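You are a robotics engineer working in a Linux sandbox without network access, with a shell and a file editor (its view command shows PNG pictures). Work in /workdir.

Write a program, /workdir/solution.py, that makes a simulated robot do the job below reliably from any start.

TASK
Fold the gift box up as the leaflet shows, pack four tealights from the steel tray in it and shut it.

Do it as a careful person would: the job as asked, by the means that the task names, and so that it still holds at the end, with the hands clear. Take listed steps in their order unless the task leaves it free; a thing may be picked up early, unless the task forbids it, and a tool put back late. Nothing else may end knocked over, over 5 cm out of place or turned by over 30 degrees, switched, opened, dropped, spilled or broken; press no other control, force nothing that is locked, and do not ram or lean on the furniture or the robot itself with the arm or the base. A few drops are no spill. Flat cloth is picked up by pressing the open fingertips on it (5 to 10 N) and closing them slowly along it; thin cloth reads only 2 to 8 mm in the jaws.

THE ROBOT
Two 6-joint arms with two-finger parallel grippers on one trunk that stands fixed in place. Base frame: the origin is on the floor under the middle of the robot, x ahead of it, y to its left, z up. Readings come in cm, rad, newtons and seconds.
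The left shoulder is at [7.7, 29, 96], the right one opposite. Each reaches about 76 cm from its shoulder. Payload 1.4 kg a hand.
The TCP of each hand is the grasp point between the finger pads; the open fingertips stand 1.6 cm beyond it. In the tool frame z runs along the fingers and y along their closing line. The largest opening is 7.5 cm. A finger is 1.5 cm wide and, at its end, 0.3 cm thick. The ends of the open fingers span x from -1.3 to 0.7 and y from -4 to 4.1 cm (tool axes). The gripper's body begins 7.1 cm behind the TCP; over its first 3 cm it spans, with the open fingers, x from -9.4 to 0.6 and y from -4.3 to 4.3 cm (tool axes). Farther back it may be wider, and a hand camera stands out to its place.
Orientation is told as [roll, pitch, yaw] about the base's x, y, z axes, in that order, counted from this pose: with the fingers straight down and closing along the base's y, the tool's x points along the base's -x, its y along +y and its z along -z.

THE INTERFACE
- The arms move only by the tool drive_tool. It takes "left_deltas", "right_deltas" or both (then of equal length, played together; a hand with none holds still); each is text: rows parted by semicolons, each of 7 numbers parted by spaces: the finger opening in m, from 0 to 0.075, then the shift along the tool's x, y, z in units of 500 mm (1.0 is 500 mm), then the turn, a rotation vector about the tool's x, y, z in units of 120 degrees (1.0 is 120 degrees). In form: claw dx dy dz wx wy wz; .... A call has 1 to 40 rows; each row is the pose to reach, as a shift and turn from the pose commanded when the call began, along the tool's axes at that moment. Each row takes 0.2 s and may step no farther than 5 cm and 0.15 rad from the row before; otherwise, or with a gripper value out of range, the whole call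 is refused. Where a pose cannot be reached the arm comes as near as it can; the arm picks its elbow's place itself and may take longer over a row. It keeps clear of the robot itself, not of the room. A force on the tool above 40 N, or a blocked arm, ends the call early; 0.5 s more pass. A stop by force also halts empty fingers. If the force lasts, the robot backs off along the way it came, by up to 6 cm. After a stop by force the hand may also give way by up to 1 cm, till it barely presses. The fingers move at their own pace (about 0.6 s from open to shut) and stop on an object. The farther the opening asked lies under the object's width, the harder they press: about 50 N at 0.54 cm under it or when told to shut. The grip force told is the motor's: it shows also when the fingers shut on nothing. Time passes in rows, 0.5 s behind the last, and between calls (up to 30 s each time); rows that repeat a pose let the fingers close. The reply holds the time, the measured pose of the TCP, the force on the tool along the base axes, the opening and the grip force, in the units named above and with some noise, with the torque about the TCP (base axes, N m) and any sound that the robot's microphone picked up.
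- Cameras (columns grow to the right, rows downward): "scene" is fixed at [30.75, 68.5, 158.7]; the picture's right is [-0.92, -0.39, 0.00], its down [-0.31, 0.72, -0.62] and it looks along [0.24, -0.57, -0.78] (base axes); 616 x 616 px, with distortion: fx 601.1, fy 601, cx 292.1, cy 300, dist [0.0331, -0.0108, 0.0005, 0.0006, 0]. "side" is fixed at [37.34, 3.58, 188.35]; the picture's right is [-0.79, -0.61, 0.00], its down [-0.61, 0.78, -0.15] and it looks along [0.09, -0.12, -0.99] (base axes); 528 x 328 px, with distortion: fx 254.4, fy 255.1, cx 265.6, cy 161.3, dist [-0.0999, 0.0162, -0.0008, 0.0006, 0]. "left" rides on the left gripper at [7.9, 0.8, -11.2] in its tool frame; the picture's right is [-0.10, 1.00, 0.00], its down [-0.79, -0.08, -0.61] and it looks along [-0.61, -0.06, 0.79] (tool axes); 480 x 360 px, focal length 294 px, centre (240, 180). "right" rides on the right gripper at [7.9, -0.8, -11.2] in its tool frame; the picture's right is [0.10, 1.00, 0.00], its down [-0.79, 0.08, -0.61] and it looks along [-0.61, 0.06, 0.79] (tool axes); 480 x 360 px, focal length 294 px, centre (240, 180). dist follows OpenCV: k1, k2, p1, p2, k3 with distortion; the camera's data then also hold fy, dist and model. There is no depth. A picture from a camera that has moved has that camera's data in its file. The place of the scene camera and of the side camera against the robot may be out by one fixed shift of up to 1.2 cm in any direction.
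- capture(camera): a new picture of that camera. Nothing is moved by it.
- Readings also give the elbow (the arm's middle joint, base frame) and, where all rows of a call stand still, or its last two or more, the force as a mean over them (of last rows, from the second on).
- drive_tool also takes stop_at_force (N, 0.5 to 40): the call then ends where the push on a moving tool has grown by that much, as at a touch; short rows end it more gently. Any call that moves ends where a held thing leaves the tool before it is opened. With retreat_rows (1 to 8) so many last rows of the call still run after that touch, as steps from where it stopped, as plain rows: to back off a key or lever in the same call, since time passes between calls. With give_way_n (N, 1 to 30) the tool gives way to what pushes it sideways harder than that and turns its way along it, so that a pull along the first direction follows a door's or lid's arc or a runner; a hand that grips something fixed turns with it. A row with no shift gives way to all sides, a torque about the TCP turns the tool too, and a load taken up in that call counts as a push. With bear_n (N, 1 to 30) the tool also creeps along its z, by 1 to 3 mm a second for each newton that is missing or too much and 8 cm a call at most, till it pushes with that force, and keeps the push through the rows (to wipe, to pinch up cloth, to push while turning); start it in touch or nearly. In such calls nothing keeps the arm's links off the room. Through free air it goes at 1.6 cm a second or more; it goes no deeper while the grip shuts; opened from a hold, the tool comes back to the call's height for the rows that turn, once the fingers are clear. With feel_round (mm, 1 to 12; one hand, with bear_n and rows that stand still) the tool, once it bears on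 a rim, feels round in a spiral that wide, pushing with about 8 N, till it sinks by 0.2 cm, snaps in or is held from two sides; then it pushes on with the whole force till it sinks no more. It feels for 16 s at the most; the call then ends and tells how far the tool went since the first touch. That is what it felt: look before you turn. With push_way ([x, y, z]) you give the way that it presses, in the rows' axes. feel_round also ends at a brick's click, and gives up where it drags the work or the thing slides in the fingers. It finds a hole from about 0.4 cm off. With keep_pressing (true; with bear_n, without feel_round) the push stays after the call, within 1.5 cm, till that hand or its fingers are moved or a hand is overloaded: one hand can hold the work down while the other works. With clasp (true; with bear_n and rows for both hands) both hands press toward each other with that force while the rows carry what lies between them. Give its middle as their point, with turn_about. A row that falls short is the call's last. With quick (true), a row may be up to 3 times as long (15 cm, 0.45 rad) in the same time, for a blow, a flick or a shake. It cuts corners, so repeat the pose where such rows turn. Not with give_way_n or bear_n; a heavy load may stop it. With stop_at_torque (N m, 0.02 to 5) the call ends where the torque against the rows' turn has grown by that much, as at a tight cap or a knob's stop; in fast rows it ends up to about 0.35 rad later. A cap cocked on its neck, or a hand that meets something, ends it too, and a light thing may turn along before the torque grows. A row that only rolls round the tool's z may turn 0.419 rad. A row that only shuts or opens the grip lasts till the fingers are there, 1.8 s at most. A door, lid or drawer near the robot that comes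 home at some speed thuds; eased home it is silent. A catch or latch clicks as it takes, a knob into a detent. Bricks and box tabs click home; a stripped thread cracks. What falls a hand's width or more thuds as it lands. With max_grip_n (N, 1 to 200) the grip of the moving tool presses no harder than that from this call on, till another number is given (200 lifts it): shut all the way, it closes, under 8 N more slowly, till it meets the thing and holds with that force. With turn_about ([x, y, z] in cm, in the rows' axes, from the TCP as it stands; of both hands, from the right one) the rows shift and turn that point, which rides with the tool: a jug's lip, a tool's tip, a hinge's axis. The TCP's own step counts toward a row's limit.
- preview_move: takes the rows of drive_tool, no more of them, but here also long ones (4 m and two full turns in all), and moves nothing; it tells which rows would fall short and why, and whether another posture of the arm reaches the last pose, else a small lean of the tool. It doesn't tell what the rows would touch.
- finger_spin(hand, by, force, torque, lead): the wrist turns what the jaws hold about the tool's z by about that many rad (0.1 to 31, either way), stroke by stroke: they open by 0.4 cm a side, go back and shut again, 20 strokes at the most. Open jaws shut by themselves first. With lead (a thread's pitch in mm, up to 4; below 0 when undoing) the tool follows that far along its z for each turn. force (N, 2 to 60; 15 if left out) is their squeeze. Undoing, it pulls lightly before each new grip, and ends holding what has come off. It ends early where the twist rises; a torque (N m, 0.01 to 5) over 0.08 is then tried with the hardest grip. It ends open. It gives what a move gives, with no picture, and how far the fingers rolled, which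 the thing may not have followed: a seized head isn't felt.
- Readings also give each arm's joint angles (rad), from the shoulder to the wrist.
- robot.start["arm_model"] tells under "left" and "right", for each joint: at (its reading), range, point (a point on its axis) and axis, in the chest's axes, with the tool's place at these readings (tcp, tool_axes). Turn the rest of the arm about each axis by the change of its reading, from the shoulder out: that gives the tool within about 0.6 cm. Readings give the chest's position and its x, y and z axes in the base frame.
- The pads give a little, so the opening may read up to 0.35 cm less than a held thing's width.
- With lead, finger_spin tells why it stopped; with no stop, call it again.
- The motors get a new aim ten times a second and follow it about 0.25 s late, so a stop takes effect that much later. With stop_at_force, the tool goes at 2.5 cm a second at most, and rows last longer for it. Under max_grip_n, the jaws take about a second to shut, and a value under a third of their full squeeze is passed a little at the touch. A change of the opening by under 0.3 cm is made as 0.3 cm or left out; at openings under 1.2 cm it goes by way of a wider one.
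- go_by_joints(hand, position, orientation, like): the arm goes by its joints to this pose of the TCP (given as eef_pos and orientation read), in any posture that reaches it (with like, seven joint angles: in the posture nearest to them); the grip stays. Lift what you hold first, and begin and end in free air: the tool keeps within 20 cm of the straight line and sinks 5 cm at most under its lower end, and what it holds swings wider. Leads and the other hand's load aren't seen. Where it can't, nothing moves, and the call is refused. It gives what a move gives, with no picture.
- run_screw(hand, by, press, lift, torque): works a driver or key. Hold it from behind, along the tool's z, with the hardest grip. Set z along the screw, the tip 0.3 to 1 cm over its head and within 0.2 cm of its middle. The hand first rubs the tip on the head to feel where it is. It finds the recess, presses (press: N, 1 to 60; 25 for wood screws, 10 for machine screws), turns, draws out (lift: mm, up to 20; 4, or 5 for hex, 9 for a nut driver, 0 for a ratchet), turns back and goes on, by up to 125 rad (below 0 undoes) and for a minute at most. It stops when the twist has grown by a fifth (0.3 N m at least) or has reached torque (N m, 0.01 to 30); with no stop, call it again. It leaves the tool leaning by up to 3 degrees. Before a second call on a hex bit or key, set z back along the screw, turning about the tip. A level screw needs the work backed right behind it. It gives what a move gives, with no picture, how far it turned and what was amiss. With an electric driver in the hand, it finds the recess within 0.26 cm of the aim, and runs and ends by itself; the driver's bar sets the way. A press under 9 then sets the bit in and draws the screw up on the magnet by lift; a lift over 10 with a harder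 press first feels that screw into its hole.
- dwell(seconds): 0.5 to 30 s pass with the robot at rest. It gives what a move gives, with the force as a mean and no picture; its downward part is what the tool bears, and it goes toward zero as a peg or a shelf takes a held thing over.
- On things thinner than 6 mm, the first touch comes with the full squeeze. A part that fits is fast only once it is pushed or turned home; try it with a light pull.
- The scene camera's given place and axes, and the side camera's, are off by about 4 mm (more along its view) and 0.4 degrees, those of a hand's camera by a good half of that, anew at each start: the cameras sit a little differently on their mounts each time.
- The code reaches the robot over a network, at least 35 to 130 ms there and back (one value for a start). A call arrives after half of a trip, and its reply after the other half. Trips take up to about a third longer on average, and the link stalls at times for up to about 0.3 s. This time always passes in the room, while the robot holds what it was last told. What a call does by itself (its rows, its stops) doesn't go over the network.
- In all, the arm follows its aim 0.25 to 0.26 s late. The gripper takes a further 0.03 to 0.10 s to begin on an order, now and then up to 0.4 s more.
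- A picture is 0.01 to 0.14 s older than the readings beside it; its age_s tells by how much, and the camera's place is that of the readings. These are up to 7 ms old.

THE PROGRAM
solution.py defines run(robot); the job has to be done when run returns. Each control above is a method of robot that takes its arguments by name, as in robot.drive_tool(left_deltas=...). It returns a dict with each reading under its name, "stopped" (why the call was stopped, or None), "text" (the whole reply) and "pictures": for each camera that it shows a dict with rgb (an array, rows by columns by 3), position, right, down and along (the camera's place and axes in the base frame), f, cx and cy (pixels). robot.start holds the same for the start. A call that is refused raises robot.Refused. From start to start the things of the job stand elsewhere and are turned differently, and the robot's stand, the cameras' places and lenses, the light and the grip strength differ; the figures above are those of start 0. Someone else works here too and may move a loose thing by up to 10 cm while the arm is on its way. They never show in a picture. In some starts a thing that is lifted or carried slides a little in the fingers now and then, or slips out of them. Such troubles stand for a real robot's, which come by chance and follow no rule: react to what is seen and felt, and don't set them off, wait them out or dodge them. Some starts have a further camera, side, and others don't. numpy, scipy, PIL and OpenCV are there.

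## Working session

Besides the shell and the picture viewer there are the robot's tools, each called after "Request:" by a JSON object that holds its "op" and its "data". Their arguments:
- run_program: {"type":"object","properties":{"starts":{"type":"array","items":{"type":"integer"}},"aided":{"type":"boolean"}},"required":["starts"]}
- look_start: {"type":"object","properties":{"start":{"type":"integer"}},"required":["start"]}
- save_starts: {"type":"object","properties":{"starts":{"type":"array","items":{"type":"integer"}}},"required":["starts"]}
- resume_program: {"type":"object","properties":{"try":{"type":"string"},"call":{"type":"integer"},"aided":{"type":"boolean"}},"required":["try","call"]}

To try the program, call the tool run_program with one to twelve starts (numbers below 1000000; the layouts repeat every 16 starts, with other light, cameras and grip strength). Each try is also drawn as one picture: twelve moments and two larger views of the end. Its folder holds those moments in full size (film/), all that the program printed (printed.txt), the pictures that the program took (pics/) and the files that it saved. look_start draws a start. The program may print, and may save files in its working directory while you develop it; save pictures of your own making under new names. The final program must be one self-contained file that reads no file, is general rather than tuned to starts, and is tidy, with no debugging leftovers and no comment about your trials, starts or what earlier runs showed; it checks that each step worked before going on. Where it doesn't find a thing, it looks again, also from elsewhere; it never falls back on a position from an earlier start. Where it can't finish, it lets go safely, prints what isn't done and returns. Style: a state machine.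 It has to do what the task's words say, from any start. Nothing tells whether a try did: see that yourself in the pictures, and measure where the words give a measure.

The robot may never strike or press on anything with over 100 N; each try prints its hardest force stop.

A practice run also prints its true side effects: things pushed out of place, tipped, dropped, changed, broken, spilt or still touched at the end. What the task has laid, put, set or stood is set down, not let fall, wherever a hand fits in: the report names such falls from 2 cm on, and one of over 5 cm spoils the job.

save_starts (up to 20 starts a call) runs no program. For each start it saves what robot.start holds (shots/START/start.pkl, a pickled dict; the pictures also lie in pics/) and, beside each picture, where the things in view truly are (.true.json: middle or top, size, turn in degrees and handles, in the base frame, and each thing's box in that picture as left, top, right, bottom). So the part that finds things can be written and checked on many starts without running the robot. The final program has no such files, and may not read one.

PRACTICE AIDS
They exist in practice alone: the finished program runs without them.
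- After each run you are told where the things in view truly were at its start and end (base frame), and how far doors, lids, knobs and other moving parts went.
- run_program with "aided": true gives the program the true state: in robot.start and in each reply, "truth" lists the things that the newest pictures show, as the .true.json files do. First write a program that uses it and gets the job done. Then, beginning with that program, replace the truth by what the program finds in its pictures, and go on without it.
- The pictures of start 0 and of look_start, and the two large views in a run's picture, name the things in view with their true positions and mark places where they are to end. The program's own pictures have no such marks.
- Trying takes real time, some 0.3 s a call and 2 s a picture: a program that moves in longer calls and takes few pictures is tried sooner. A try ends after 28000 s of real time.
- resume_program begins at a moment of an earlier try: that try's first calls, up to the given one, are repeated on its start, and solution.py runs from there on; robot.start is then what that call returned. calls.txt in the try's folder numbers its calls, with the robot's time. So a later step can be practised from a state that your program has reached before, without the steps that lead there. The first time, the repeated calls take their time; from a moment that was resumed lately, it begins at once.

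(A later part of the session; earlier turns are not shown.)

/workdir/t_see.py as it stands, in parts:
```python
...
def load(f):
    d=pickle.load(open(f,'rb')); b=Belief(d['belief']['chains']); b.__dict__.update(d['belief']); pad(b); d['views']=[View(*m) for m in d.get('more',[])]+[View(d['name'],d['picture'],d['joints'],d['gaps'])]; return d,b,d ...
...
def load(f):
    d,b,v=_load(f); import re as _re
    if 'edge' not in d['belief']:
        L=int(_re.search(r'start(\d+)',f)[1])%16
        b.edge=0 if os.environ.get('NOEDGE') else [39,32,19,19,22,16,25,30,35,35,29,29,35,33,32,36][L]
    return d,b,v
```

```bash
cd /workdir; cat src/f_folding.py
```

```text
# ---------------------------------------------------------------- deeds of the hands

PRESS = 19  # with which the inner finger holds the card down


def side_of(name):
    """Of a hinge, along the box's x; of a hand, along the robot's y."""
    return 1 if name.endswith(("+", "left")) else -1


def raised(stop, height, speed=2.5):
    return Stop(shift(z=height) @ stop.tip, stop.gap, speed=speed)


def backed_off(stop, distance, speed=2.5):
    return Stop(stop.tip @ shift(z=-distance), stop.gap, speed=speed)


def clearance(spheres, others):
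    distances = np.linalg.norm(spheres[0][:, None] - others[0], axis=2)
    return (distances - spheres[1][:, None] - others[1]).min()


class Hands(Body):
    """What the hands can do to the card, the tray and the tealights."""

    def __init__(self, robot):
        super().__init__(robot)
        self.parked, self.holding = set(), set()
        self.work_place = self.tray = self.tray_home = self.taken_from = None

    # -- getting about

    def look(self, hand, *viewpoints):
        """Bring the belief up to date with the hand's camera, from where it is and from further
        viewpoints: card that is seen edge on leaves much in doubt. Returns the last picture."""
        self.belief.loosen(1.5, *HINGES)
        self.belief.expect_shift(0.3, 0.7)
        views = [self.view(hand)]
        for stop in viewpoints:
            self.move(hand, stop)
            views.append(self.view(hand))
        if not self.belief.see(*views):
            raise Lost("the box is not where it was")
        if self.work_place is not None and not self.box_is_at(self.work_place, 6):
            raise Failed("the box has left its place")
        return views[-1]

    def box_is_at(self, place, tolerance):
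        distance, angle = apart(self.belief.box, place)
        return distance < tolerance and np.degrees(angle) < 3 * tolerance

    def rise(self, hand):
        arm = self.arms[hand]
        tops = [apply(m, PANELS[name].corners)[:, 2].max() for name, m in self.belief.poses().items()]
        lack = max(self.belief.table + 11, max(tops) + 4) - arm.aimed_tip[2, 3]
        self.holding.discard(hand)
        if lack > 1:
            self.move(hand, Stop(arm.aimed_tip), Stop(shift(z=lack) @ arm.aimed_tip))

    def park(self, hand):
        if hand not in self.parked:
            self.rise(hand)
            aside = 42 if hand == "left" else -35
            self.swing(hand, pose(attitude(0), (30, aside, self.belief.table + 24)))
            self.parked.add(hand)

    def approach(self, hand, tip, gap=None):
        """Bring a hand over its work; the other one makes way, unless it holds the box."""
        for other in set(HANDS) - {hand} - self.holding:
            self.park(other)
        self.rise(hand)
        self.parked.discard(hand)
        here = self.arms[hand].aimed_tip
        if self.holding and abs(here[0, 3] - tip[0, 3]) > 7:  # round the other hand
            self.swing(hand, self.arms[hand].reaching((here + tip)[:3, 3] / 2 + (0, 8 * side_of(hand), 2), 0))
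        self.swing(hand, tip)
        if gap is not None:
            self.move(hand, Stop(tip, gap), max_grip_n=200)

    def let_go(self, hand):
        arm = self.arms[hand]
        if hand not in self.parked:
            arm.extra, arm.gap = np.zeros(6), arm.opening
            self.move(hand, Stop(arm.tip, min(7.5, arm.opening + 2), speed=1))
            self.rise(hand)

    # -- raising a panel with one hand

    def nick(self, cut, length, angle):
        """Start a crease in a panel that lies nearly flat. With one finger in the crease and one on the
        table, the hand closes until the panel is a strut between them; then it tilts and takes it along."""
        arm, lifted = cut.arm, min(1, max(0, angle) / 6)
        first, last = 3.15 - length - 0.5 * lifted, 0.22 - length / 2

        def level(opening, z=-0.3, press=15, speed=0.5):
            middle = np.interp(opening, (length, length + 1.2), (last, first))
            return cut.stop((middle - 3.75, z), 3.5, OUTER, 7.5, (0, -press), speed, opening, 0)

        def tilted(tilt, less):
            return cut.stop(foot, -tilt, INNER, gap, (0, -PRESS), 0.5, gap - less)

        self.move(arm.hand, level(7.5, 1 + 1.7 * lifted, 0, 2))
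        self.settle(arm.hand, 0.2)
        with suppress(Stopped):  # the edge may snap off the finger with a jolt
            self.move(arm.hand, level(7.5, press=0, speed=0.8), *map(level, np.linspace(7.5, length, 12)),
                      level(length), max_grip_n=35)
            foot, gap = cut.where(INNER), arm.opening
            most = next((tilt for tilt in range(44, 30, -2) if arm.posture(tilted(tilt, 0).tip)[1] < 0.1), 30)
            self.move(arm.hand, tilted(-2, 0.35), tilted(4, 0.35), tilted(12, 0.7), tilted(most, 0.7))
            if arm.squeeze > 3:
                self.wait(3)
        self.release(cut)

    def release(self, cut):
        """Open, so that the panel springs back, and draw the hand out."""
        arm, foot, lean = cut.arm, cut.where(INNER), cut.lean
        arm.gap = arm.opening
        free = cut.stop(foot + (0, 0.6), max(lean, -15), INNER, 7, speed=1)
        self.move(arm.hand, cut.stop(foot, lean, INNER, arm.gap, (0, -6), 1),
                  cut.stop(foot, lean, INNER, 7, (0, -4), 0.6), free, backed_off(free, 5),
                  cut.lookout(INNER), max_grip_n=200)

    def scoop(self, cut, length, angle, end, seconds):
        """The outer finger takes a raised edge, the inner one climbs the panel's face as they
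        close, until the panel stands between them. The hand then turns it on to `end`."""
        arm, depth = cut.arm, length * sin(angle)

        def forked(fold, off=0.0, press=None, speed=0.3):
            gap = min(length * cos(fold) + 0.3, (depth * cos(fold) + CARD) / sin(fold)) + 1.6 * off
            press = np.interp(fold, (25, 60), (16, 5)) if press is None else press
            return cut.stop(on_panels([fold], [length]) - (off, depth), 0, OUTER, min(gap, 7.5), (0, -press),
                            speed, min(gap, 7.5) - 0.3 * (fold > angle), 0)

        def gripped(fold, gap=0.0, speed=0.6):
            return cut.stop(on_panels([fold], [length - depth], 0), 90 - fold, gap=gap, force=(0, -3), speed=speed)

        self.move(arm.hand, raised(forked(angle, 1.1, 0), depth + 1, 2))
        self.settle(arm.hand)
        folds = [fold for fold in (13, 16, 20, 24, 28, 33, 40, 50, 62, 75) if fold > angle + 1]
        self.move(arm.hand, raised(forked(angle, 1.1, 0), -0.4, 0.8), forked(angle, 1.1, 8, 1),
                  forked(angle, 0.2, 8), forked(angle), *[forked(fold) for fold in folds if fold < 40], max_grip_n=45)
        if arm.squeeze > 3 or angle > 25:
            self.move(arm.hand, *[forked(fold) for fold in folds if fold >= 40], gripped(90, speed=0.3))
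            end = next((fold for fold in range(end, 105, -5) if arm.posture(gripped(fold + 3).tip)[1] < 0.1), 105)
            way = np.linspace(90, end, 4)
            with suppress(Stopped):  # the ears may bar the last of the way
                self.move(arm.hand, *[gripped(fold) for fold in way])
            self.wait(seconds)
            self.move(arm.hand, *[gripped(fold, speed=1) for fold in way[-2::-1]])
        arm.gap = arm.opening
        free = Stop(arm.tip, 7, speed=1)
        self.move(arm.hand, raised(free, 0.3, 1), raised(free, 6), cut.lookout(INNER), max_grip_n=200)

    def flatten(self, cut, length, angle, seconds):
        """Lay a standing panel over on the card, so that it springs back to about upright."""
        hand, inside = cut.arm.hand, min(4.8, 6.6 - length * cos(angle))
        self.move(hand, cut.stop((inside, length * sin(angle) + 1.3), 0, INNER, 7.5, speed=2))
        self.settle(hand)
        self.move(hand, cut.stop((inside, -0.4), 0, INNER, 7.5, speed=0.8),
                  cut.stop((inside, -0.4), 0, INNER, 7.5, (0, -10), 1, share=0.5))
        foot = cut.where(INNER)
        start = foot[0] + length * cos(angle - 5)
        stops = [cut.stop(foot, -tilt, INNER, gap, (push, -PRESS - push / 4), 0.6) for tilt, gap, push in zip(
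            (5, 19, 32, 34, 34), np.linspace(start, 1.5, 5), (0, 0, 2, 6, 8))]
        with suppress(Stopped):
            self.move(hand, cut.stop(foot, 0, INNER, 7.5, (0, -PRESS), 1), *stops, max_grip_n=25)
        self.wait(seconds)
        self.release(cut)

    def fold_up(self, cut, length, enough, end=140, seconds=4):
        """Fold a panel, round after round, until it stays at `enough`.
        Card springs back, so it is turned as far as `end` and held there for some `seconds`."""
        hand, hinge, belief, flattened, scooped = cut.arm.hand, cut.hinge, self.belief, 0, False
        ears = [name for name in HINGES if PANELS[name].parent == hinge]
        for attempt in range(8):
            if self.keep_place(2.2) or not attempt:
                self.approach(hand, cut.stop((2, 14)).tip, 7.5)
                self.look(hand)
                self.move(hand, cut.lookout(INNER))
                self.look(hand, cut.lookout(OUTER))
            angle = belief.angles[hinge]
            if angle >= enough or flattened >= 2 and angle > enough - 8:
                return
            if angle < (25 if scooped else 14):
                belief.expect_fold(hinge, angle + 14, angle)
                self.nick(cut, length, angle)
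                scooped = False
            elif angle < 54:
                belief.expect_fold(hinge, 0.5 * end, angle)
                self.scoop(cut, length, angle, end, seconds)
                scooped = True
            else:
                belief.expect_fold(hinge, 89, angle)
                for ear in ears:  # they meet the floor and are bent back
                    belief.expect_angle(ear, belief.angles[ear] - 16, 12)
                self.flatten(cut, length, angle, 15 if ears else 4)
                flattened += 1
            self.look(hand, cut.lookout(OUTER))
            if belief.angles[hinge] >= enough:
                return
        raise Failed(f"the {hinge} does not stay up")

    def wall_section(self, arm, hinge):
        return Section(arm, hinge, -5.5, [(2, 0)])

    def right_wall(self, hand, hinge):
        """Push a side wall that has sagged outward back past the upright."""
        cut = self.wall_section(self.arms[hand], hinge)
        edge = -WALL * cos(min(90, self.belief.angles[hinge]))

        def stop(x, z, speed=2.5):
            return cut.stop((x, z), 0, OUTER, 4, speed=speed)

        self.approach(hand, stop(edge - 1.5, 11).tip, 4)
        self.belief.expect_angle(hinge, 85, 6)
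        self.belief.expect_shift(0.6, 2)
        self.move(hand, stop(edge - 1.5, 7), stop(edge - 1.5, 3.2), stop(edge - 0.5, 3.2))
        self.trace(hand, [stop(-0.2, 3.2, 1)], [stop(0.5, 3.2, 1)])
        self.wait(5)
        self.move(hand, stop(-1.7, 3.2, 1), stop(-1.7, 10))
        self.look(hand, cut.stop((-4, 10)))

    # -- moving and holding the box

    def keep_place(self, tolerance):
        """Bring the box back to where it is worked on, if it has strayed. Returns whether it had."""
        place = self.work_place
        if place is None:
            return False
        # Nearer, the chest is in the way; farther, the arms hardly reach.
        within = min(place[0, 3] - 1, 39) < self.belief.box[0, 3] < max(place[0, 3] + 1, 41)
        if within and self.box_is_at(place, tolerance):
            return False
        self.work_place = None
        try:
            self.carry(place)
        finally:
            self.work_place = place
        if not self.box_is_at(place, 3):
            raise Failed("the box has not come to its place")
        return True

    def carry(self, goal):
        """Take the box by a standing side wall and slide it to a place."""
        belief = self.belief
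        for holder in list(self.holding):
            self.let_go(holder)

        def cost(cut):
            there = goal @ inverse(belief.box) @ cut.stop((0, 1.8)).tip
            return cut.awkwardness + cut.arm.awkwardness(there) + 0.05 * abs(cut.along - 2)

        cut = min((Section(arm, hinge, along, [(0, 0)]) for arm in self.arms.values()
                   for hinge in ("side+", "side-") if belief.angles[hinge] > 50
                   for along in (-4, 0, 4)), key=cost)
        hand, arm = cut.arm.hand, cut.arm
        self.approach(hand, cut.stop((0, 10)).tip, 4)
        self.look(hand)
        fold = belief.angles[cut.hinge]
        grasp = cut.stop(on_panels([fold], [1.7], 0), gap=4 + 4 * abs(cos(fold)), speed=1.5)
        self.move(hand, raised(grasp, 7), raised(grasp, 4), grasp)
        self.settle(hand)
        self.grip(hand, 0, 40)
        if arm.opening > 0.8:
            raise Failed("the side wall is not between the fingers")
        held, end = inverse(arm.tip) @ belief.box, Stop(goal @ inverse(belief.box) @ grasp.tip, 0)
        try:
            self.move(hand, raised(Stop(grasp.tip), 0.3), raised(end, 0.3, 1.5), end, through=False)
            self.settle(hand)
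        finally:
            belief.expect_box(arm.tip @ held, 1.0, 4)
            belief.loosen(3, cut.hinge)
        self.move(hand, Stop(end.tip, grasp.gap), Stop(end.tip), raised(Stop(end.tip), 9))
        self.look(hand)

    def hold_floor(self, hand, busy):
        """Press the floor down with shut fingers, leaning away from the other hand's `busy` poses."""
        arm, belief = self.arms[hand], self.belief
        other = next(a for a in self.arms.values() if a is not arm)
        taken = [np.concatenate(part) for part in zip(
            *[belief.arm_spheres(other.hand, other.posture(tip)[0]) for tip in busy])]
        card = np.vstack([apply(m, PANELS[name].samples) for name, m in belief.poses().items()])
        card = card[card[:, 2] > belief.table + 1]
        choices = []
        for x, roll, toward, lean in product((-3, 0, 3), (-90, -45, 0, 45, 90), range(-60, 61, 30), (20, 35)):
            point = apply(belief.box, (x, 6, 0.2))
            tip = pose(attitude(arm.bearing(point) + roll, lean, toward - roll), point)
            q, shortfall = arm.posture(tip)
            centres, radii = belief.arm_spheres(hand, q)
            room = min(clearance((centres[1:], radii[1:]), (card, 0)),
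                       (centres[3:, 2] - radii[3:]).min() - belief.table)
            choices.append((min(clearance((centres, radii), taken), 4) + 2 * min(room, 1.5)
                            - 5 * shortfall - 0.02 * lean - 0.005 * abs(roll), inverse(belief.box) @ tip))
        grasp = max(choices, key=lambda choice: choice[0])[1]
        self.approach(hand, shift(z=11) @ belief.box @ grasp, 0)
        self.look(hand)
        tip = belief.box @ grasp
        self.move(hand, Stop(shift(z=8) @ tip), Stop(shift(z=2) @ tip), Stop(tip, speed=1),
                  Stop(tip, force=(0, 0, -22)))
        self.holding.add(hand)

    def hold_front(self, hand):
        """Take the rolled front wall between the fingers."""
        cut = Section(self.arms[hand], "front")
        self.approach(hand, cut.stop((0.33, 10)).tip, 4)
        self.look(hand)
        self.move(hand, cut.stop((0.33, 8), gap=4), cut.stop((0.33, 1.5), gap=4))
        self.settle(hand)
        grasp = cut.stop((0.33, 1.5))
        self.move(hand, grasp, grasp, cut.stop((0.33, 1.5), force=(0, -5)), max_grip_n=30)
        self.belief.expect_shift(0.3, 1.5)
        self.holding.add(hand)

    # -- the ears

    def ear_stop(self, arm, hinge, fold, off=0.0):
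        """A fingertip low on an ear's outer face, where the side wall bears the push best."""
        belief, side, end = self.belief, side_of(hinge), -1 if "front" in hinge else 1
        ear = panel_poses(belief.box, {**belief.angles, hinge: fold})[hinge]
        length = np.ptp(PANELS[hinge].corners[:, 1])
        point = apply(ear, (side * (HALF_WIDTH + 1), end * (EAR_CREASE + 0.7 * length), -off))
        point[2] = belief.table + 1.2
        outward, away, bearing = azimuth(-ear[:3, 2]), azimuth(end * belief.box[:3, 1]), arm.bearing(point)
        wanted = wrap(away - bearing) + (wrap(outward - away) if fold > 90 else 0)
        yaw = bearing + np.clip(wanted, -108, 108)
        lean = np.interp(fold, (110, 135), (0, 22)) * sin(min(90, 1.5 * abs(bearing + wanted - yaw)))
        finger = np.sign(side * belief.box[:3, 0] @ attitude(away)[:, 1])
        return Stop(pose(attitude(yaw, lean, outward + 180 - yaw), point) @ shift(-0.7, -2 * finger),
                    4, speed=1.5)

    def over_end(self, hand, hinge):
        """A viewpoint that shows one end of the box from aslant."""
        point = apply(self.belief.box, (0, -9 if "front" in hinge else 9, 2))
        return Stop(self.arms[hand].viewpoint(point, 27), speed=4)

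    def fold_ear(self, hand, hinge, enough):
        """Sweep an ear inward, far past its place, until it stays at `enough`."""
        arm, belief = self.arms[hand], self.belief

        def stop(fold, off=0.0):
            return self.ear_stop(arm, hinge, fold, off)

        self.approach(hand, raised(stop(belief.angles[hinge], 1.5), 10).tip, 4)
        belief.expect_fold(hinge, belief.angles[hinge], -30)
        self.look(hand)
        for end in (155, 162, 166):
            angle = belief.angles[hinge]
            if angle >= enough:
                return
            belief.expect_fold(hinge, 85, angle)
            belief.loosen(6, PANELS[hinge].parent)
            self.move(hand, raised(stop(angle, 1.5), 8), raised(stop(angle, 1.5), 5), stop(angle, 1.5))
            self.settle(hand)
            folds = [fold for fold in (15, 40, 65, 90, 112, 134, end) if fold > angle + 5]
            self.trace(hand, *[[stop(fold - 10), stop(fold)] for fold in folds], [stop(end)])
            self.wait(8)
            self.move(hand, stop(end - 20), stop(115), stop(95), raised(stop(95), 9))
            self.look(hand, self.over_end(hand, hinge))
        if belief.angles[hinge] < enough:
            raise Failed(f"the {hinge} does not stay in")

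    # -- the double front wall

    # Pairs of the front wall's angle and the roll over its rim, as the three creases share them
    # when the inner wall is pushed from below and from above.
    SWEEP_WAY = ((15, 4), (35, 7), (55, 10), (72, 12), (86, 14), (90, 20), (90, 30), (90, 45), (88, 62), (86, 80),
                 (85, 100))
    TUCK_WAY = ((62, 28), (74, 38), (78, 55), (79, 75), (81, 95), (83, 113), (85, 130))

    def front_angles(self):
        angles = self.belief.angles
        return angles["front"], angles["rim"] + angles["inner"]

    def expect_front(self, *pairs):
        self.belief.guesses = [{"front": front, "rim": 0.5 * roll, "inner": 0.5 * roll} for front, roll in pairs]
        self.belief.loosen(5, "front ear+", "front ear-", "side+", "side-")
        self.belief.expect_shift(0.4, 1.5)

    def lift_front(self, hand, push):
        """Press a fingertip against the inner wall's end and take it up along, so that it stays off the table.
        A harder `push` slips less but kinks the rim, and the crease that is bent first stays the softer one."""
        cut = Section(self.arms[hand], "front")
        self.approach(hand, cut.stop((-6, 11)).tip, 7.5)
        self.look(hand)

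        def at_end(fold, force, off=0.0, speed=1.0):
            point = on_panels([fold], [WALL + RIM + INNER_WALL + off], -CARD / 2)
            return cut.stop(point, 3 + 0.7 * fold, OUTER, 7.5, force, speed)

        self.expect_front((8, 0), (0, 0), (20, 5))
        self.move(hand, raised(at_end(0, (0, 0), 1.2), 2.5, 2))
        self.settle(hand)
        self.move(hand, at_end(0, (0, -5), 1.2), at_end(0, (1, -5), speed=0.6), *[at_end(0, (push, -12))] * 2,
                  *[at_end(0, (push, -2))] * 3, at_end(16, (push, -1.5)), *[at_end(26, (push, -1))] * 2,
                  at_end(36, (5.5, 0)))
        self.wait(2)
        self.move(hand, at_end(22, (3, 0)), at_end(22, (0, 0), 2), raised(at_end(22, (0, 0), 2), 6))
        self.look(hand, cut.stop((-12, 9)))

    def sweep_stop(self, cut, front, roll):
        lean = np.interp(front + roll, (150, 200), (55, 30))
        push = np.interp(front + roll, (84, 100, 110, 160), (1.5, 4, 7.5, 5)) * heading(front + 0.7 * roll + 90)
        return cut.stop(on_inner_wall(front, roll, np.interp(front + roll, (84, 104), (3.4, 2.7))), lean, OUTER, 7.5, push, 1.5)

    def sweep_front(self, hand):
        """Slide a finger under the inner wall's end and sweep the whole front up and over."""
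        cut = Section(self.arms[hand], "front")
        self.approach(hand, cut.stop((-6, 11)).tip, 7.5)
        self.look(hand)

        def under(x, z, force=(0, 0), speed=1.0):
            return cut.stop((x, z), 55, OUTER, 7.5, force, speed)

        front = self.front_angles()[0]
        self.expect_front((55, 45), (55, 15), (front, 0), (25, 25), (70, 60), (55, 85))
        self.move(hand, under(-12.5, 5, speed=3), under(-11.5, 1.2, speed=1.5))
        self.settle(hand)
        self.move(hand, under(-11.5, 0.25, (0, -4)))
        self.trace(hand, [under(-9.5, 0.25, (2, -4))], [under(-8.4, 0.25, (2, -4))], limit=3)
        self.trace(hand, *[[self.sweep_stop(cut, *pair)] for pair in self.SWEEP_WAY], limit=5)
        self.wait(3)
        self.move(hand, cut.stop(on_inner_wall(78, 70, 2.8), 45, OUTER, 7.5, speed=1.5),
                  cut.stop(on_inner_wall(55, 45, 3.5, 2), 45, OUTER, 7.5), cut.stop((-8, 13), gap=7.5))
        self.look(hand, cut.stop((0, 13)))

    def tuck_front(self, hand):
        """Roll the inner wall down with one finger while the other backs the front wall,
        then squeeze the two walls together at their feet, so that the tabs take."""
        cut = Section(self.arms[hand], "front")
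        self.approach(hand, cut.stop((-5, 14)).tip, 5)
        self.look(hand)
        start, self.clicks = self.front_angles(), 0

        def astride(front, roll, off=0.2, push=2.0):
            lean = np.interp(roll, (55, 80, 97, 113, 130), (50, 40, 30, 20, 12))
            point, outward = on_inner_wall(front, roll, 3.6, off), heading(front - 90)
            gap = ((point - [0, CARD / 2]) @ outward - CARD / 2) / (outward @ [cos(lean), sin(lean)])
            gap = np.clip(gap, 4.5 if roll < 95 else 3.3, 7.5)
            return cut.stop(point, lean, INNER, gap, push * heading(min(front + roll + 100, 265)), 1 if push else 2)

        def at_foot(z, gap, force, lean=0, x=-0.1):
            return cut.stop((x, z), lean, OUTER, gap, force, 1)

        self.expect_front((90, 180), (53, 86), (70, 60), (50, 50), (70, 115), start)
        self.move(hand, astride(*start, 3, 0), astride(*start, 1, 0))
        self.settle(hand)
        self.trace(hand, *[[astride(*pair)] for pair in self.TUCK_WAY if pair[1] > min(start[1] + 5, 110)],
                   *[[at_foot(z, 3.3, (0, -2), 5, -0.3)] for z in (1.8, 0.9, 0.3, 0.2)], limit=6.5)
        for gap in (2.4, 1.8, 1.3):
            self.move(hand, *[at_foot(0.9, gap, (1, 0))] * 2)
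        # In a firm grip the inner wall cannot sink into the slots, so the pads slide down it in a light one.
        for grip in (7.5, 12, 7.5, 16):
            self.move(hand, at_foot(0.9, 1.4, (0, 0)), *[at_foot(1.5, 1.4, (0, 0))] * 2)
            self.grip(hand, 0, grip)
            self.move(hand, at_foot(1.2, 0, (0, -10)), *[at_foot(0.3, 0, (0, -20))] * 4)
            self.move(hand, *[at_foot(0.3, 0, (0, -3))] * 2, max_grip_n=200)
            if self.clicks >= 2:
                break
        self.move(hand, cut.stop((0.4, 1), gap=3, speed=1.5), cut.stop((0.4, 11), gap=3))
        if self.clicks >= 2:
            self.expect_front((90, 180))
        self.look(hand, cut.stop((-7, 12)))

    def press_front_home(self, hand):
        """Press on top of the rolled wall, harder and harder, until both tabs have clicked."""
        arm, box = self.arms[hand], self.belief.box
        point = apply(box, (0, -8.2, 5.2))
        yaw = min((azimuth(sign * box[:3, 1]) for sign in (1, -1)),
                  key=lambda yaw: abs(wrap(yaw - arm.bearing(point))))

        def over(height, press=0, speed=1.5):
            return Stop(pose(attitude(yaw), point + (0, 0, height)) @ shift(0.3), 0, (0, 0, -press), speed)

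        self.approach(hand, over(7).tip, 0)
        self.expect_front((90, 180), (60, 110))
        self.move(hand, over(1))
        self.settle(hand)
        for press in (6, 12, 16, 20, 24):
            if self.clicks < 2:
                self.move(hand, over(0, press))
        self.move(hand, over(0), over(6))
        self.look(hand, Section(arm, "front").stop((-7, 12)))
```

```bash
cd /workdir; cat src/h_job.py; cat t_feat.py; cat t_wax.py
```

```text
# ---------------------------------------------------------------- the state machine

SIDES, WINGS = ("side+", "side-"), ("wing+", "wing-")
PLACES = [np.array([x, y, WAX]) for y in (-2.7, 3.5) for x in (-3.1, 3.1)]  # in the box's frame
TEALIGHT = 5.2  # across, with a little room
TRAY_ASIDE = -39.5  # the y at which the tray is clear of the blank
NEAREST, FARTHEST = 38.8, 49  # of the box's x: room between the hand and the chest, and the arms' reach
INSET = 15.3  # of the box from the table's edge, for a finger to stand before a flat panel
UPRIGHT = 86  # on a side wall that leans out farther, the ear stands too high for the rim
VISITS = 12  # of one state, before the job is given up


def free_place(lights):
    """In the box's frame: the place for one more tealight, and how far it is from the nearest of these."""
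    def room(place):
        return min([np.linalg.norm(light - place) for light in lights] + [TEALIGHT + 0.6])

    def worth(place, nudge):
        return room(place + (*nudge, 0)) - 0.2 * np.linalg.norm(nudge)

    place, nudge = max(product(PLACES, product((0, -0.6, 0.6), repeat=2)), key=lambda pair: worth(*pair))
    return place + (*nudge, 0), room(place + (*nudge, 0))


def left_rim(tray):
    return tray[1, 3] + TRAY_HALF * np.abs(tray[1, :2]).sum()


class Job(Hands):
    """Each state is a method that does what the belief shows to be lacking, and returns the next."""

    def __init__(self, robot):
        super().__init__(robot)
        self.goal = self.front_hand = self.lid_hand = None
        self.place = self.front_stop = None
        self.presses, self.lifted = 0, False
        self.pushes = cycle((7, 7, 9.5, 7, 11, 7))

    # -- helpers

    def survey(self, turn):
        """Look over the table with all cameras until two of them agree on the box.
        What the last deed has done to the creases is left for a closer look."""
        belief = self.belief
        guesses, belief.guesses = belief.guesses, [{}]
        for x, y in ((42, 22), (46, 36), (36, 16)):
            for hand, sign in zip(HANDS, (1, -1)):
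                self.rise(hand)
                self.parked.discard(hand)
                self.swing(hand, self.arms[hand].viewpoint(np.array([x, sign * y, belief.table]), 45))
            views = [self.view(name) for name in (*self.fixed_cameras, *HANDS)]
            belief.expect_box(belief.search(views, 36, turn), 1.5, 3)
            if sum(belief.see(view) for view in views) >= 2:
                belief.guesses = guesses
                return views
        belief.guesses = guesses
        raise Lost("the box is not to be seen")

    def recover(self, trouble):
        for hand in HANDS:
            if not self.holds_tealight(hand):
                self.let_go(hand)
        self.belief.expect_shift(0.6, 2)
        if isinstance(trouble, Lost):
            self.survey(32)
        self.keep_place(3)

    def raise_side(self, hinges, enough=UPRIGHT):
        cut = min((Section(arm, hinge, along) for arm in self.arms.values() for hinge in hinges
                   for along in (-4, 0, 4)), key=lambda cut: cut.awkwardness + 0.05 * abs(cut.along))
        self.fold_up(cut, WALL, enough)

    def work_at(self, place):
        self.work_place = place
        self.keep_place(2.2)

    def goal_beyond(self, x):
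        return shift(max(0, min(x, FARTHEST) - self.goal[0, 3])) @ self.goal

    def far_and_near(self, hinges):
        return sorted(hinges, key=lambda hinge: -side_of(hinge) * self.goal[0, 0])

    def hold_for_front(self):
        if self.lid_hand not in self.holding:
            arm = self.arms[self.front_hand]
            cut = Section(arm, "front")
            busy = [self.ear_stop(arm, "front ear" + tag, fold) for tag in "+-" for fold in (0, 90, 150)]
            busy += [cut.stop((0, 1.5)), self.sweep_stop(cut, *self.SWEEP_WAY[-1])]
            busy += [self.wall_section(arm, hinge).stop((2.5, 3.2)) for hinge in SIDES]
            self.hold_floor(self.lid_hand, [stop.tip for stop in busy])

    def right_walls(self):
        for hinge in SIDES:
            if self.belief.angles[hinge] < UPRIGHT + 1:
                self.right_wall(self.front_hand, hinge)

    def tray_is_aside(self):
        """Whether the tray is seen to be clear of the blank; if it is not, it is slid aside."""
        self.locate_tray("right")
        if left_rim(self.tray) < TRAY_ASIDE + TRAY_HALF + 1.5:
            return True
        x, _, z = self.tray[:3, 3]
        square = rz(90 * round(azimuth(self.tray[:, 0]) / 90))
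        self.slide_tray("right", pose(square, (np.clip(x, 39, 45), TRAY_ASIDE, z)))
        return False

    def lights_in_box(self):
        """The tealights that show when the right hand looks into the box, in the box's frame."""
        self.approach("right", self.arms["right"].viewpoint(self.belief.box[:3, 3], 35), 7)
        view = self.look("right")
        return [apply(inverse(self.belief.box), point) for point in self.tealights(view)]

    def spare_tealight(self):
        """One that stands outside the box: in the tray, or wherever it has got to."""
        box, tray = self.belief.box, self.tray[:3, 3]
        for point in (tray, tray + (0, 12, 0), (tray + box[:3, 3]) / 2, box[:3, 3] - (0, 10, 0),
                      tray - (10, 0, 0), tray + (8, 0, 0)):
            self.approach("right", self.arms["right"].viewpoint(point, 36), 7)
            lights = [light for light in self.tealights(self.view("right"))
                      if np.abs(apply(inverse(box), light)[:2]).max() > HALF_LENGTH]
            if lights:
                return min(lights, key=self.arms["right"].radius)
        raise Failed("no more tealights are to be seen")

    def lid_is_shut(self):
        back, lid = self.back_angles()
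        return back > 80 and back + lid > 173

    # -- states

    def find_things(self):
        belief = self.belief
        self.park("right")
        views = self.survey(180)
        lights = [light for view in views for light in view.find_tealights(belief.camera(view)[0], belief.table + WAX)]
        self.tray = shift(*np.median(lights, 0)) if lights else shift(belief.box[0, 3], -22, belief.table)
        # The box is worked on between the arms, its lid to one side, no farther out than the blank lay.
        lid_right = belief.box[1, 1] < 0
        self.front_hand, self.lid_hand = HANDS if lid_right else HANDS[::-1]
        ahead = np.concatenate([apply(belief.box, panel.corners)[:, 0] for panel in PANELS.values()])
        belief.edge = ahead.min()
        x = np.clip(min(ahead.min() + 9, ahead.max() - 10.5), 37.7, 41.5)
        self.goal = pose(rz(180 * lid_right), (x, 6 if lid_right else -4.5, belief.table))
        return self.move_tray_aside

    def move_tray_aside(self):
        return self.raise_first_side if self.tray_is_aside() else self.move_tray_aside

    def raise_first_side(self):
        """Far enough to serve as a handle."""
        self.raise_side([hinge for hinge in SIDES if self.belief.angles[hinge] > 8] or SIDES, 55)
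        return self.raise_far_side

    def raise_far_side(self):
        hinge = self.far_and_near(SIDES)[0]
        if self.belief.angles[hinge] < UPRIGHT:
            self.work_at(shift(y=22 - self.goal[1, 3]) @ self.goal)
            self.raise_side([hinge])
        return self.raise_near_side

    def raise_near_side(self):
        hinge = self.far_and_near(SIDES)[1]
        if self.belief.angles[hinge] < 54:
            self.work_at(self.goal_beyond(max(NEAREST, self.belief.edge + INSET)))
            self.raise_side([hinge], 55)
        self.work_at(self.goal_beyond(NEAREST))
        if self.belief.angles[hinge] < UPRIGHT:
            self.raise_side([hinge])
        return self.fold_front_ears

    def fold_front_ears(self):
        self.keep_place(2.2)
        self.hold_for_front()
        for tag in "+-":
            if self.belief.angles["front ear" + tag] < 70:
                self.fold_ear(self.front_hand, "front ear" + tag, 70)
        self.right_walls()
        if min(self.belief.angles["front ear" + tag] for tag in "+-") < 66:
            return self.fold_front_ears
        return self.raise_front_wall

    def raise_front_wall(self):
        front, roll = self.front_angles()
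        if front > 35 and roll > 20:
            return self.roll_front_wall
        self.hold_for_front()
        if on_inner_wall(front, roll, INNER_WALL)[1] < 0.7:
            self.lift_front(self.front_hand, next(self.pushes))
        else:
            self.sweep_front(self.front_hand)
        return self.raise_front_wall

    def roll_front_wall(self):
        front, roll = self.front_angles()
        rolled = front > 82 and roll > 165
        if rolled and (self.clicks >= 2 or self.presses >= 2):
            return self.fold_back_ears
        self.hold_for_front()
        if rolled:
            self.press_front_home(self.front_hand)
            self.presses += 1
        else:
            self.right_walls()
            self.tuck_front(self.front_hand)
        return self.roll_front_wall

    def fold_back_ears(self):
        self.holding.clear()
        self.work_at(self.goal)
        self.hold_front(self.front_hand)
        for tag in "+-":
            if self.belief.angles["back ear" + tag] < 76:
                self.fold_ear(self.lid_hand, "back ear" + tag, 76)
        self.let_go(self.front_hand)
        return self.raise_wings

    def raise_wings(self):
        for hinge, place in zip(self.far_and_near(WINGS), (self.goal, self.goal_beyond(self.belief.edge + INSET))):
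            if self.belief.angles[hinge] < 86:
                self.work_at(place)
                self.fold_up(Section(self.arms[self.lid_hand], hinge, 22.5), WING, 86)
        return self.raise_flap

    def raise_flap(self):
        if not self.tray_is_aside():
            return self.raise_flap
        end = apply(self.goal, PANELS["flap"].corners)[:, 1].min()
        self.work_at(shift(y=max(0, left_rim(self.tray) + 4.2 - end)) @ self.goal)  # room for a finger
        # Only the spring of this crease keeps the lid shut, so it is not laid over.
        self.fold_up(Section(self.arms[self.lid_hand], "flap", aside=2.5), FLAP, 44, 110, 0.5)
        return self.pack

    def pack(self):
        if not self.holds_tealight("right"):
            lights = [light for light in self.lights_in_box() if np.abs(light[:2]).max() < HALF_LENGTH]
            if len(lights) >= 4:
                return self.raise_lid
            self.place, room = free_place(lights)
            if room > TEALIGHT:
                light = self.spare_tealight()
            else:  # one has slipped and stands in the way
                lights.sort(key=lambda light: np.abs(light[:2]).min())
                light, self.place = apply(self.belief.box, lights[0]), free_place(lights[1:])[0]
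            self.take_tealight("right", light)
        self.set_tealight("right", self.place)
        return self.pack

    def raise_lid(self):
        back, lid = self.back_angles()
        if back > 33:
            return self.shut_lid
        if self.lifted and on_lid(back, lid, LID)[1] > 1.5:
            self.lifted = False
            self.front_stop = self.stop_front(self.front_hand)
            self.sweep_lid(self.lid_hand)
        else:
            self.hold_front(self.front_hand)
            self.lift_by_wing(self.lid_hand)
            self.let_go(self.front_hand)
            self.lifted = True
        return self.raise_lid

    def shut_lid(self):
        if self.lid_is_shut():
            return self.make_room
        if self.front_hand not in self.holding:
            self.front_stop = self.stop_front(self.front_hand)
            self.approach(self.lid_hand, self.lid_section(self.lid_hand).stop((-21, 22), 15).tip, 7.5)
            self.look(self.lid_hand)
            return self.raise_lid
        self.close_lid(self.lid_hand, self.front_stop)
        return self.shut_lid

    def make_room(self):
        self.work_place = None
        if self.tray_home is None:
            return self.check
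        lack = left_rim(self.tray_home) + 2 + HALF_LENGTH - self.belief.box[1, 3]
        if lack < 0:
            return self.return_tray
        self.push_box("right", lack + 2)
        return self.make_room

    def return_tray(self):
        self.locate_tray("right")
        distance, angle = apart(self.tray, self.tray_home)
        if distance < 2.5 and np.degrees(angle) < 12:
            return self.check
        self.slide_tray("right", self.tray_home)
        return self.return_tray

    def check(self):
        self.expect_back((90, 92), (80, 75), (65, 55), (50, 50))
        self.approach("right", self.arms["right"].viewpoint(self.belief.box[:3, 3], 42), 7.5)
        self.look("right")
        return self.finish if self.lid_is_shut() else self.shut_lid

    def finish(self):
        """Stand down what is still held and take the hands clear."""
        for hand in HANDS:
            with suppress(Failed, self.robot.Refused):
                if self.holds_tealight(hand):
                    self.carry_tealight(hand, self.taken_from)
                    self.stand_tealight(hand, self.taken_from)
                self.let_go(hand)
        for hand in HANDS:
            with suppress(Failed, self.robot.Refused):
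                self.park(hand)


def run(robot):
    job = Job(robot)
    state, trouble, visits = job.find_things, None, Counter()
    while state is not None:
        visits[state] += 1
        if visits[state] > VISITS:
            print(f"Not done: {state.__name__.replace('_', ' ')} and what follows ({trouble or 'it does not hold'}).")
            state, trouble = job.finish, None
        try:
            if trouble is not None:
                job.recover(trouble)
            state, trouble = state(), None
        except (Failed, robot.Refused) as error:
            trouble = error
"""Features of every guess's fit, for tuning the score."""
from t_see import *
import multiprocessing as mp
def covers(self,view):
    camera,pixels=self.camera(view)[0],view.grid.reshape(1,-1,2); rays=view.rays(camera,pixels[0])
    index,depth=first_hits(self.poses(),camera[:3,3],rays); met=(index>=0)&(view.sample(pixels,view.arms)[0]<0.5)
    met[met]=~self.hidden(view,camera,camera[:3,3]+rays[met]*depth[met,None])
    before=view.on_level(camera,pixels[0,met],self.table)[:,0]>self.edge; T=view.sample(pixels)[0,met]
    return np.array([[(view.is_card(T,m)&before).sum(),(~view.is_card(T,m)).sum()] for m in (.15,.11,.09,.07)])
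def one(f):
    d,b,v=load(f); G=list(b.guesses[0]); now=d['now']; views=d['views']
    if len(b.guesses)<2 or not all(h in now for h in G): return None
    for h,a in b.angles.items():
        if h not in G and h in now and abs(a-now[h])>6 and h not in('rim','inner'):
            child=PANELS[h].parent in G and 'ear' in h
            if child: b.expect_angle(h,a-12 if a>-5 else now[h]+12,10)
            elif not any(PANELS[g].parent==h for g in G) or abs(a-now[h])>20: b.expect_angle(h,now[h]+2,3)
    for slot,view in enumerate(views):
        view.slot=slot; b.tune(view); b.mark_arms(view)
        if view.name in HANDS: b.see_fingertips(view)
    prior=b.x,b.cov; fits=[]
    for guess in b.guesses:
        b.x,b.cov=prior[0].copy(),prior[1].copy()
        for h,a in guess.items(): b.expect_angle(h,a,8)
        agree,due=b.fit(views); A=b.angles
        err=[A[h]-now[h] for h in G if h not in('rim','inner')]+([A['rim']+A['inner']-now['rim']-now['inner']] if 'rim' in G else [])
        fits.append(dict(agree=agree,due=due,cover=sum(covers(b,v) for v in views),strain=b.strain(),strayed=sum(max(0,abs(A[h]-a)-18) for h,a in guess.items()),err=max(err,key=abs),doubtful=MOVES_WITH[:,[HINGES.index(h) for h in guess]].any(1)))
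    return f[5:8]+'_'+f.split('start')[1].replace('/looks/','_')[:-4],G,all(h in d['fresh'] for h in G),fits
if __name__=='__main__':
    files=[f for a in sys.argv[1:] for f in sorted(glob.glob('runs/%s_start*/looks/[0-9]*.pkl'%a))]
    cv2.setNumThreads(0)
    with mp.Pool(2) as P: R=[r for r in P.map(one,files,4) if r]
    pickle.dump(R,open('v/feat_%s.pkl'%'_'.join(sys.argv[1:]),'wb')); print(len(R))
from t_see import *
def discs(self,camera,height):
    warm,red,_=np.moveaxis(self.tones,-1,0); pink=(red>0.4)&(red>warm+0.03)
    labels,count=ndimage.label(ndimage.binary_fill_holes(pink)&~pink); out=[]
    green=self.rgb[...,1].astype(float)
    for i,w in enumerate(ndimage.find_objects(labels)):
        rows,cols=np.nonzero(labels[w]==i+1)
        if len(rows)<30: continue
        px=np.c_[cols+w[1].start,rows+w[0].start]; P=self.on_level(camera,px,height); m=P.mean(0)
        radii=2*np.sqrt(np.maximum(np.linalg.eigvalsh(np.cov(P[:,:2].T)),0))
        if not(radii[0]>.65*radii[1] and .8<radii.mean()<2): continue
        across=np.cross([0,0,1],m-camera[:3,3]); across/=np.linalg.norm(across)
        s=np.linspace(-2,2,161); line=self.project(camera,m+s[:,None]*across)[None]
        g=self.sample(line,green.astype(np.float32))[0]; hi=np.median(g[abs(s)<1]); lo=np.median(g[abs(s)>1.6])
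        width=np.clip((np.where(abs(s)<.8,hi,g)-lo)/(hi-lo)*2-.5,0,1).sum()*.025
        d=m-camera[:3,3]
        out.append((m,2*np.std((P-m)@across),width/2,np.linalg.norm(d),np.degrees(np.arccos(-d[2]/np.linalg.norm(d)))))
    return out
for r in sys.argv[1:]:
  for run in sorted(glob.glob('runs/%s*'%r)):
    L={}
    for f in sorted(glob.glob(run+'/looks/lights*.pkl')):
        d=pickle.load(open(f,'rb')); v=View(d['name'],d['picture'],None,None); h=d['height'] or d['table']+WAX
        for m,r1,r2,dist,ang in discs(v,d['camera'],h):
            k='far' if dist>31 else 'mid' if dist>20 else 'near' if dist>12 else None
            if k: L.setdefault(k,[]).append((r1,r2))
    print(run[5:],*['%s n%d %.3f~%.3f %.3f~%.3f |'%(k,len(L[k]),*np.c_[np.mean(L[k],0),np.std(L[k],0)].ravel()) for k in sorted(L)])
```

```bash
cd /workdir; cat > t_score.py <<'E'
import pickle,numpy as np,itertools
R=pickle.load(open('v/feat_107_106.pkl','rb')); print(len(R))
def run(m,wp,wn,wd,kd,k=0.6,early=True,show=False):
    bad=[]
    for tag,G,fresh,F in R:
        best=None
        for rank,f in enumerate(F):
            a,d,D=f['agree'],f['due'],f['doubtful']
            s=a.sum()-k*d.sum()+wd*(a[D].sum()-kd*d[D].sum())+wp*f['cover'][m][0]-wn*f['cover'][m][1]-2*min(rank,2)-3*f['strain']-f['strayed']
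            if best is None or s>best[0]: best=(s,f['err'])
            if early and a.sum()/max(d.sum(),25)>1 and not f['strain'] and a[D].sum()>1.1*d[D].sum(): break
        if abs(best[1])>18: bad.append((tag,G[0],fresh,round(best[1]),round(min(abs(f['err']) for f in F))))
    if show: print(*bad,sep='\n')
    return sum(b[4]<12 for b in bad),len(bad)
print(run(0,.2,.2,0,.6,show=True))
out=[]
for m,wp,wn,wd,kd in itertools.product(range(4),(.1,.2,.35,.5),(.2,.35,.5,.8),(0,.5,1),(.6,.8)):
    out.append((run(m,wp,wn,wd,kd),m,wp,wn,wd,kd))
out.sort(); print(*out[:25],sep='\n')
print(run(*out[0][1:],show=True))
E
time python t_score.py
```

```text
740
('107_0_500', 'wing+', True, -63, 1)
('107_0_509', 'wing+', True, -66, 1)
('107_0_518', 'wing+', True, -64, 1)
('107_0_547', 'wing+', True, -81, 1)
('107_0_556', 'wing+', True, -69, 0)
('107_0_565', 'wing+', True, -65, 1)
('107_0_776', 'back', False, 27, 12)
('107_13_544', 'wing-', True, -65, 0)
('107_13_723', 'back', False, 30, 12)
('107_20_660', 'back', False, 27, 13)
('107_21_496', 'wing+', True, -80, 1)
('107_21_505', 'wing+', True, -79, 0)
('107_21_714', 'back', False, 24, 5)
('107_25_621', 'back', False, 25, 11)
('107_26_624', 'back', False, 25, 11)
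('107_28_068', 'side+', True, -56, 0)
('107_28_076', 'side+', True, -54, 2)
('107_28_457', 'front', False, 79, 1)
('107_30_080', 'side+', True, 21, 3)
('107_30_572', 'wing+', True, -67, 0)
('107_30_581', 'wing+', True, -60, 1)
('107_30_588', 'wing+', True, -58, 0)
('107_30_597', 'wing+', True, -57, 1)
('107_30_625', 'wing+', True, -61, 0)
('107_30_633', 'wing+', True, -54, 1)
('107_30_642', 'wing+', True, -58, 2)
('106_1_661', 'back', False, 42, 32)
('106_11_654', 'back', False, 43, 29)
('106_2_599', 'back', False, 41, 10)
('106_3_573', 'back', False, 42, 25)
('106_6_653', 'back', False, 44, 34)
('106_7_568', 'back', False, 23, 18)
('106_8_704', 'back', False, 40, 37)
(24, 33)
((5, 14), 1, 0.35, 0.35, 0, 0.6)
((5, 14), 1, 0.35, 0.35, 0, 0.8)
((5, 14), 1, 0.35, 0.35, 0.5, 0.6)
((5, 14), 1, 0.35, 0.35, 0.5, 0.8)
((5, 14), 1, 0.35, 0.5, 0.5, 0.6)
((5, 14), 1, 0.5, 0.35, 0, 0.6)
((5, 14), 1, 0.5, 0.35, 0, 0.8)
((5, 14), 1, 0.5, 0.35, 0.5, 0.6)
((5, 14), 1, 0.5, 0.35, 0.5, 0.8)
((5, 14), 2, 0.35, 0.2, 0, 0.6)
((5, 14), 2, 0.35, 0.2, 0, 0.8)
((5, 14), 2, 0.35, 0.35, 0, 0.6)
((5, 14), 2, 0.35, 0.35, 0, 0.8)
((5, 14), 2, 0.35, 0.35, 0.5, 0.6)
((5, 14), 2, 0.35, 0.35, 0.5, 0.8)
((5, 14), 2, 0.35, 0.5, 0.5, 0.6)
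((5, 14), 2, 0.5, 0.2, 0, 0.6)
((5, 14), 2, 0.5, 0.2, 0, 0.8)
((5, 14), 2, 0.5, 0.35, 0, 0.6)
((5, 14), 2, 0.5, 0.35, 0, 0.8)
((5, 14), 2, 0.5, 0.35, 0.5, 0.6)
((5, 14), 2, 0.5, 0.35, 0.5, 0.8)
((5, 14), 3, 0.35, 0.2, 0, 0.6)
((5, 14), 3, 0.35, 0.2, 0, 0.8)
((5, 14), 3, 0.35, 0.35, 0, 0.6)
('107_0_776', 'back', False, 27, 12)
('107_13_723', 'back', False, 30, 12)
('107_20_660', 'back', False, 27, 13)
('107_21_714', 'back', False, 24, 5)
('107_25_621', 'back', False, 25, 11)
('107_26_624', 'back', False, 25, 11)
('107_28_457', 'front', False, 79, 1)
('106_1_661', 'back', False, 42, 32)
('106_11_654', 'back', False, 43, 29)
('106_2_599', 'back', False, 41, 10)
('106_3_573', 'back', False, 42, 25)
('106_6_653', 'back', False, 44, 34)
('106_7_568', 'back', False, 23, 18)
('106_8_704', 'back', False, 40, 37)
(5, 14)
real	0m10.905s
user	0m10.765s
sys	0m0.066s
```

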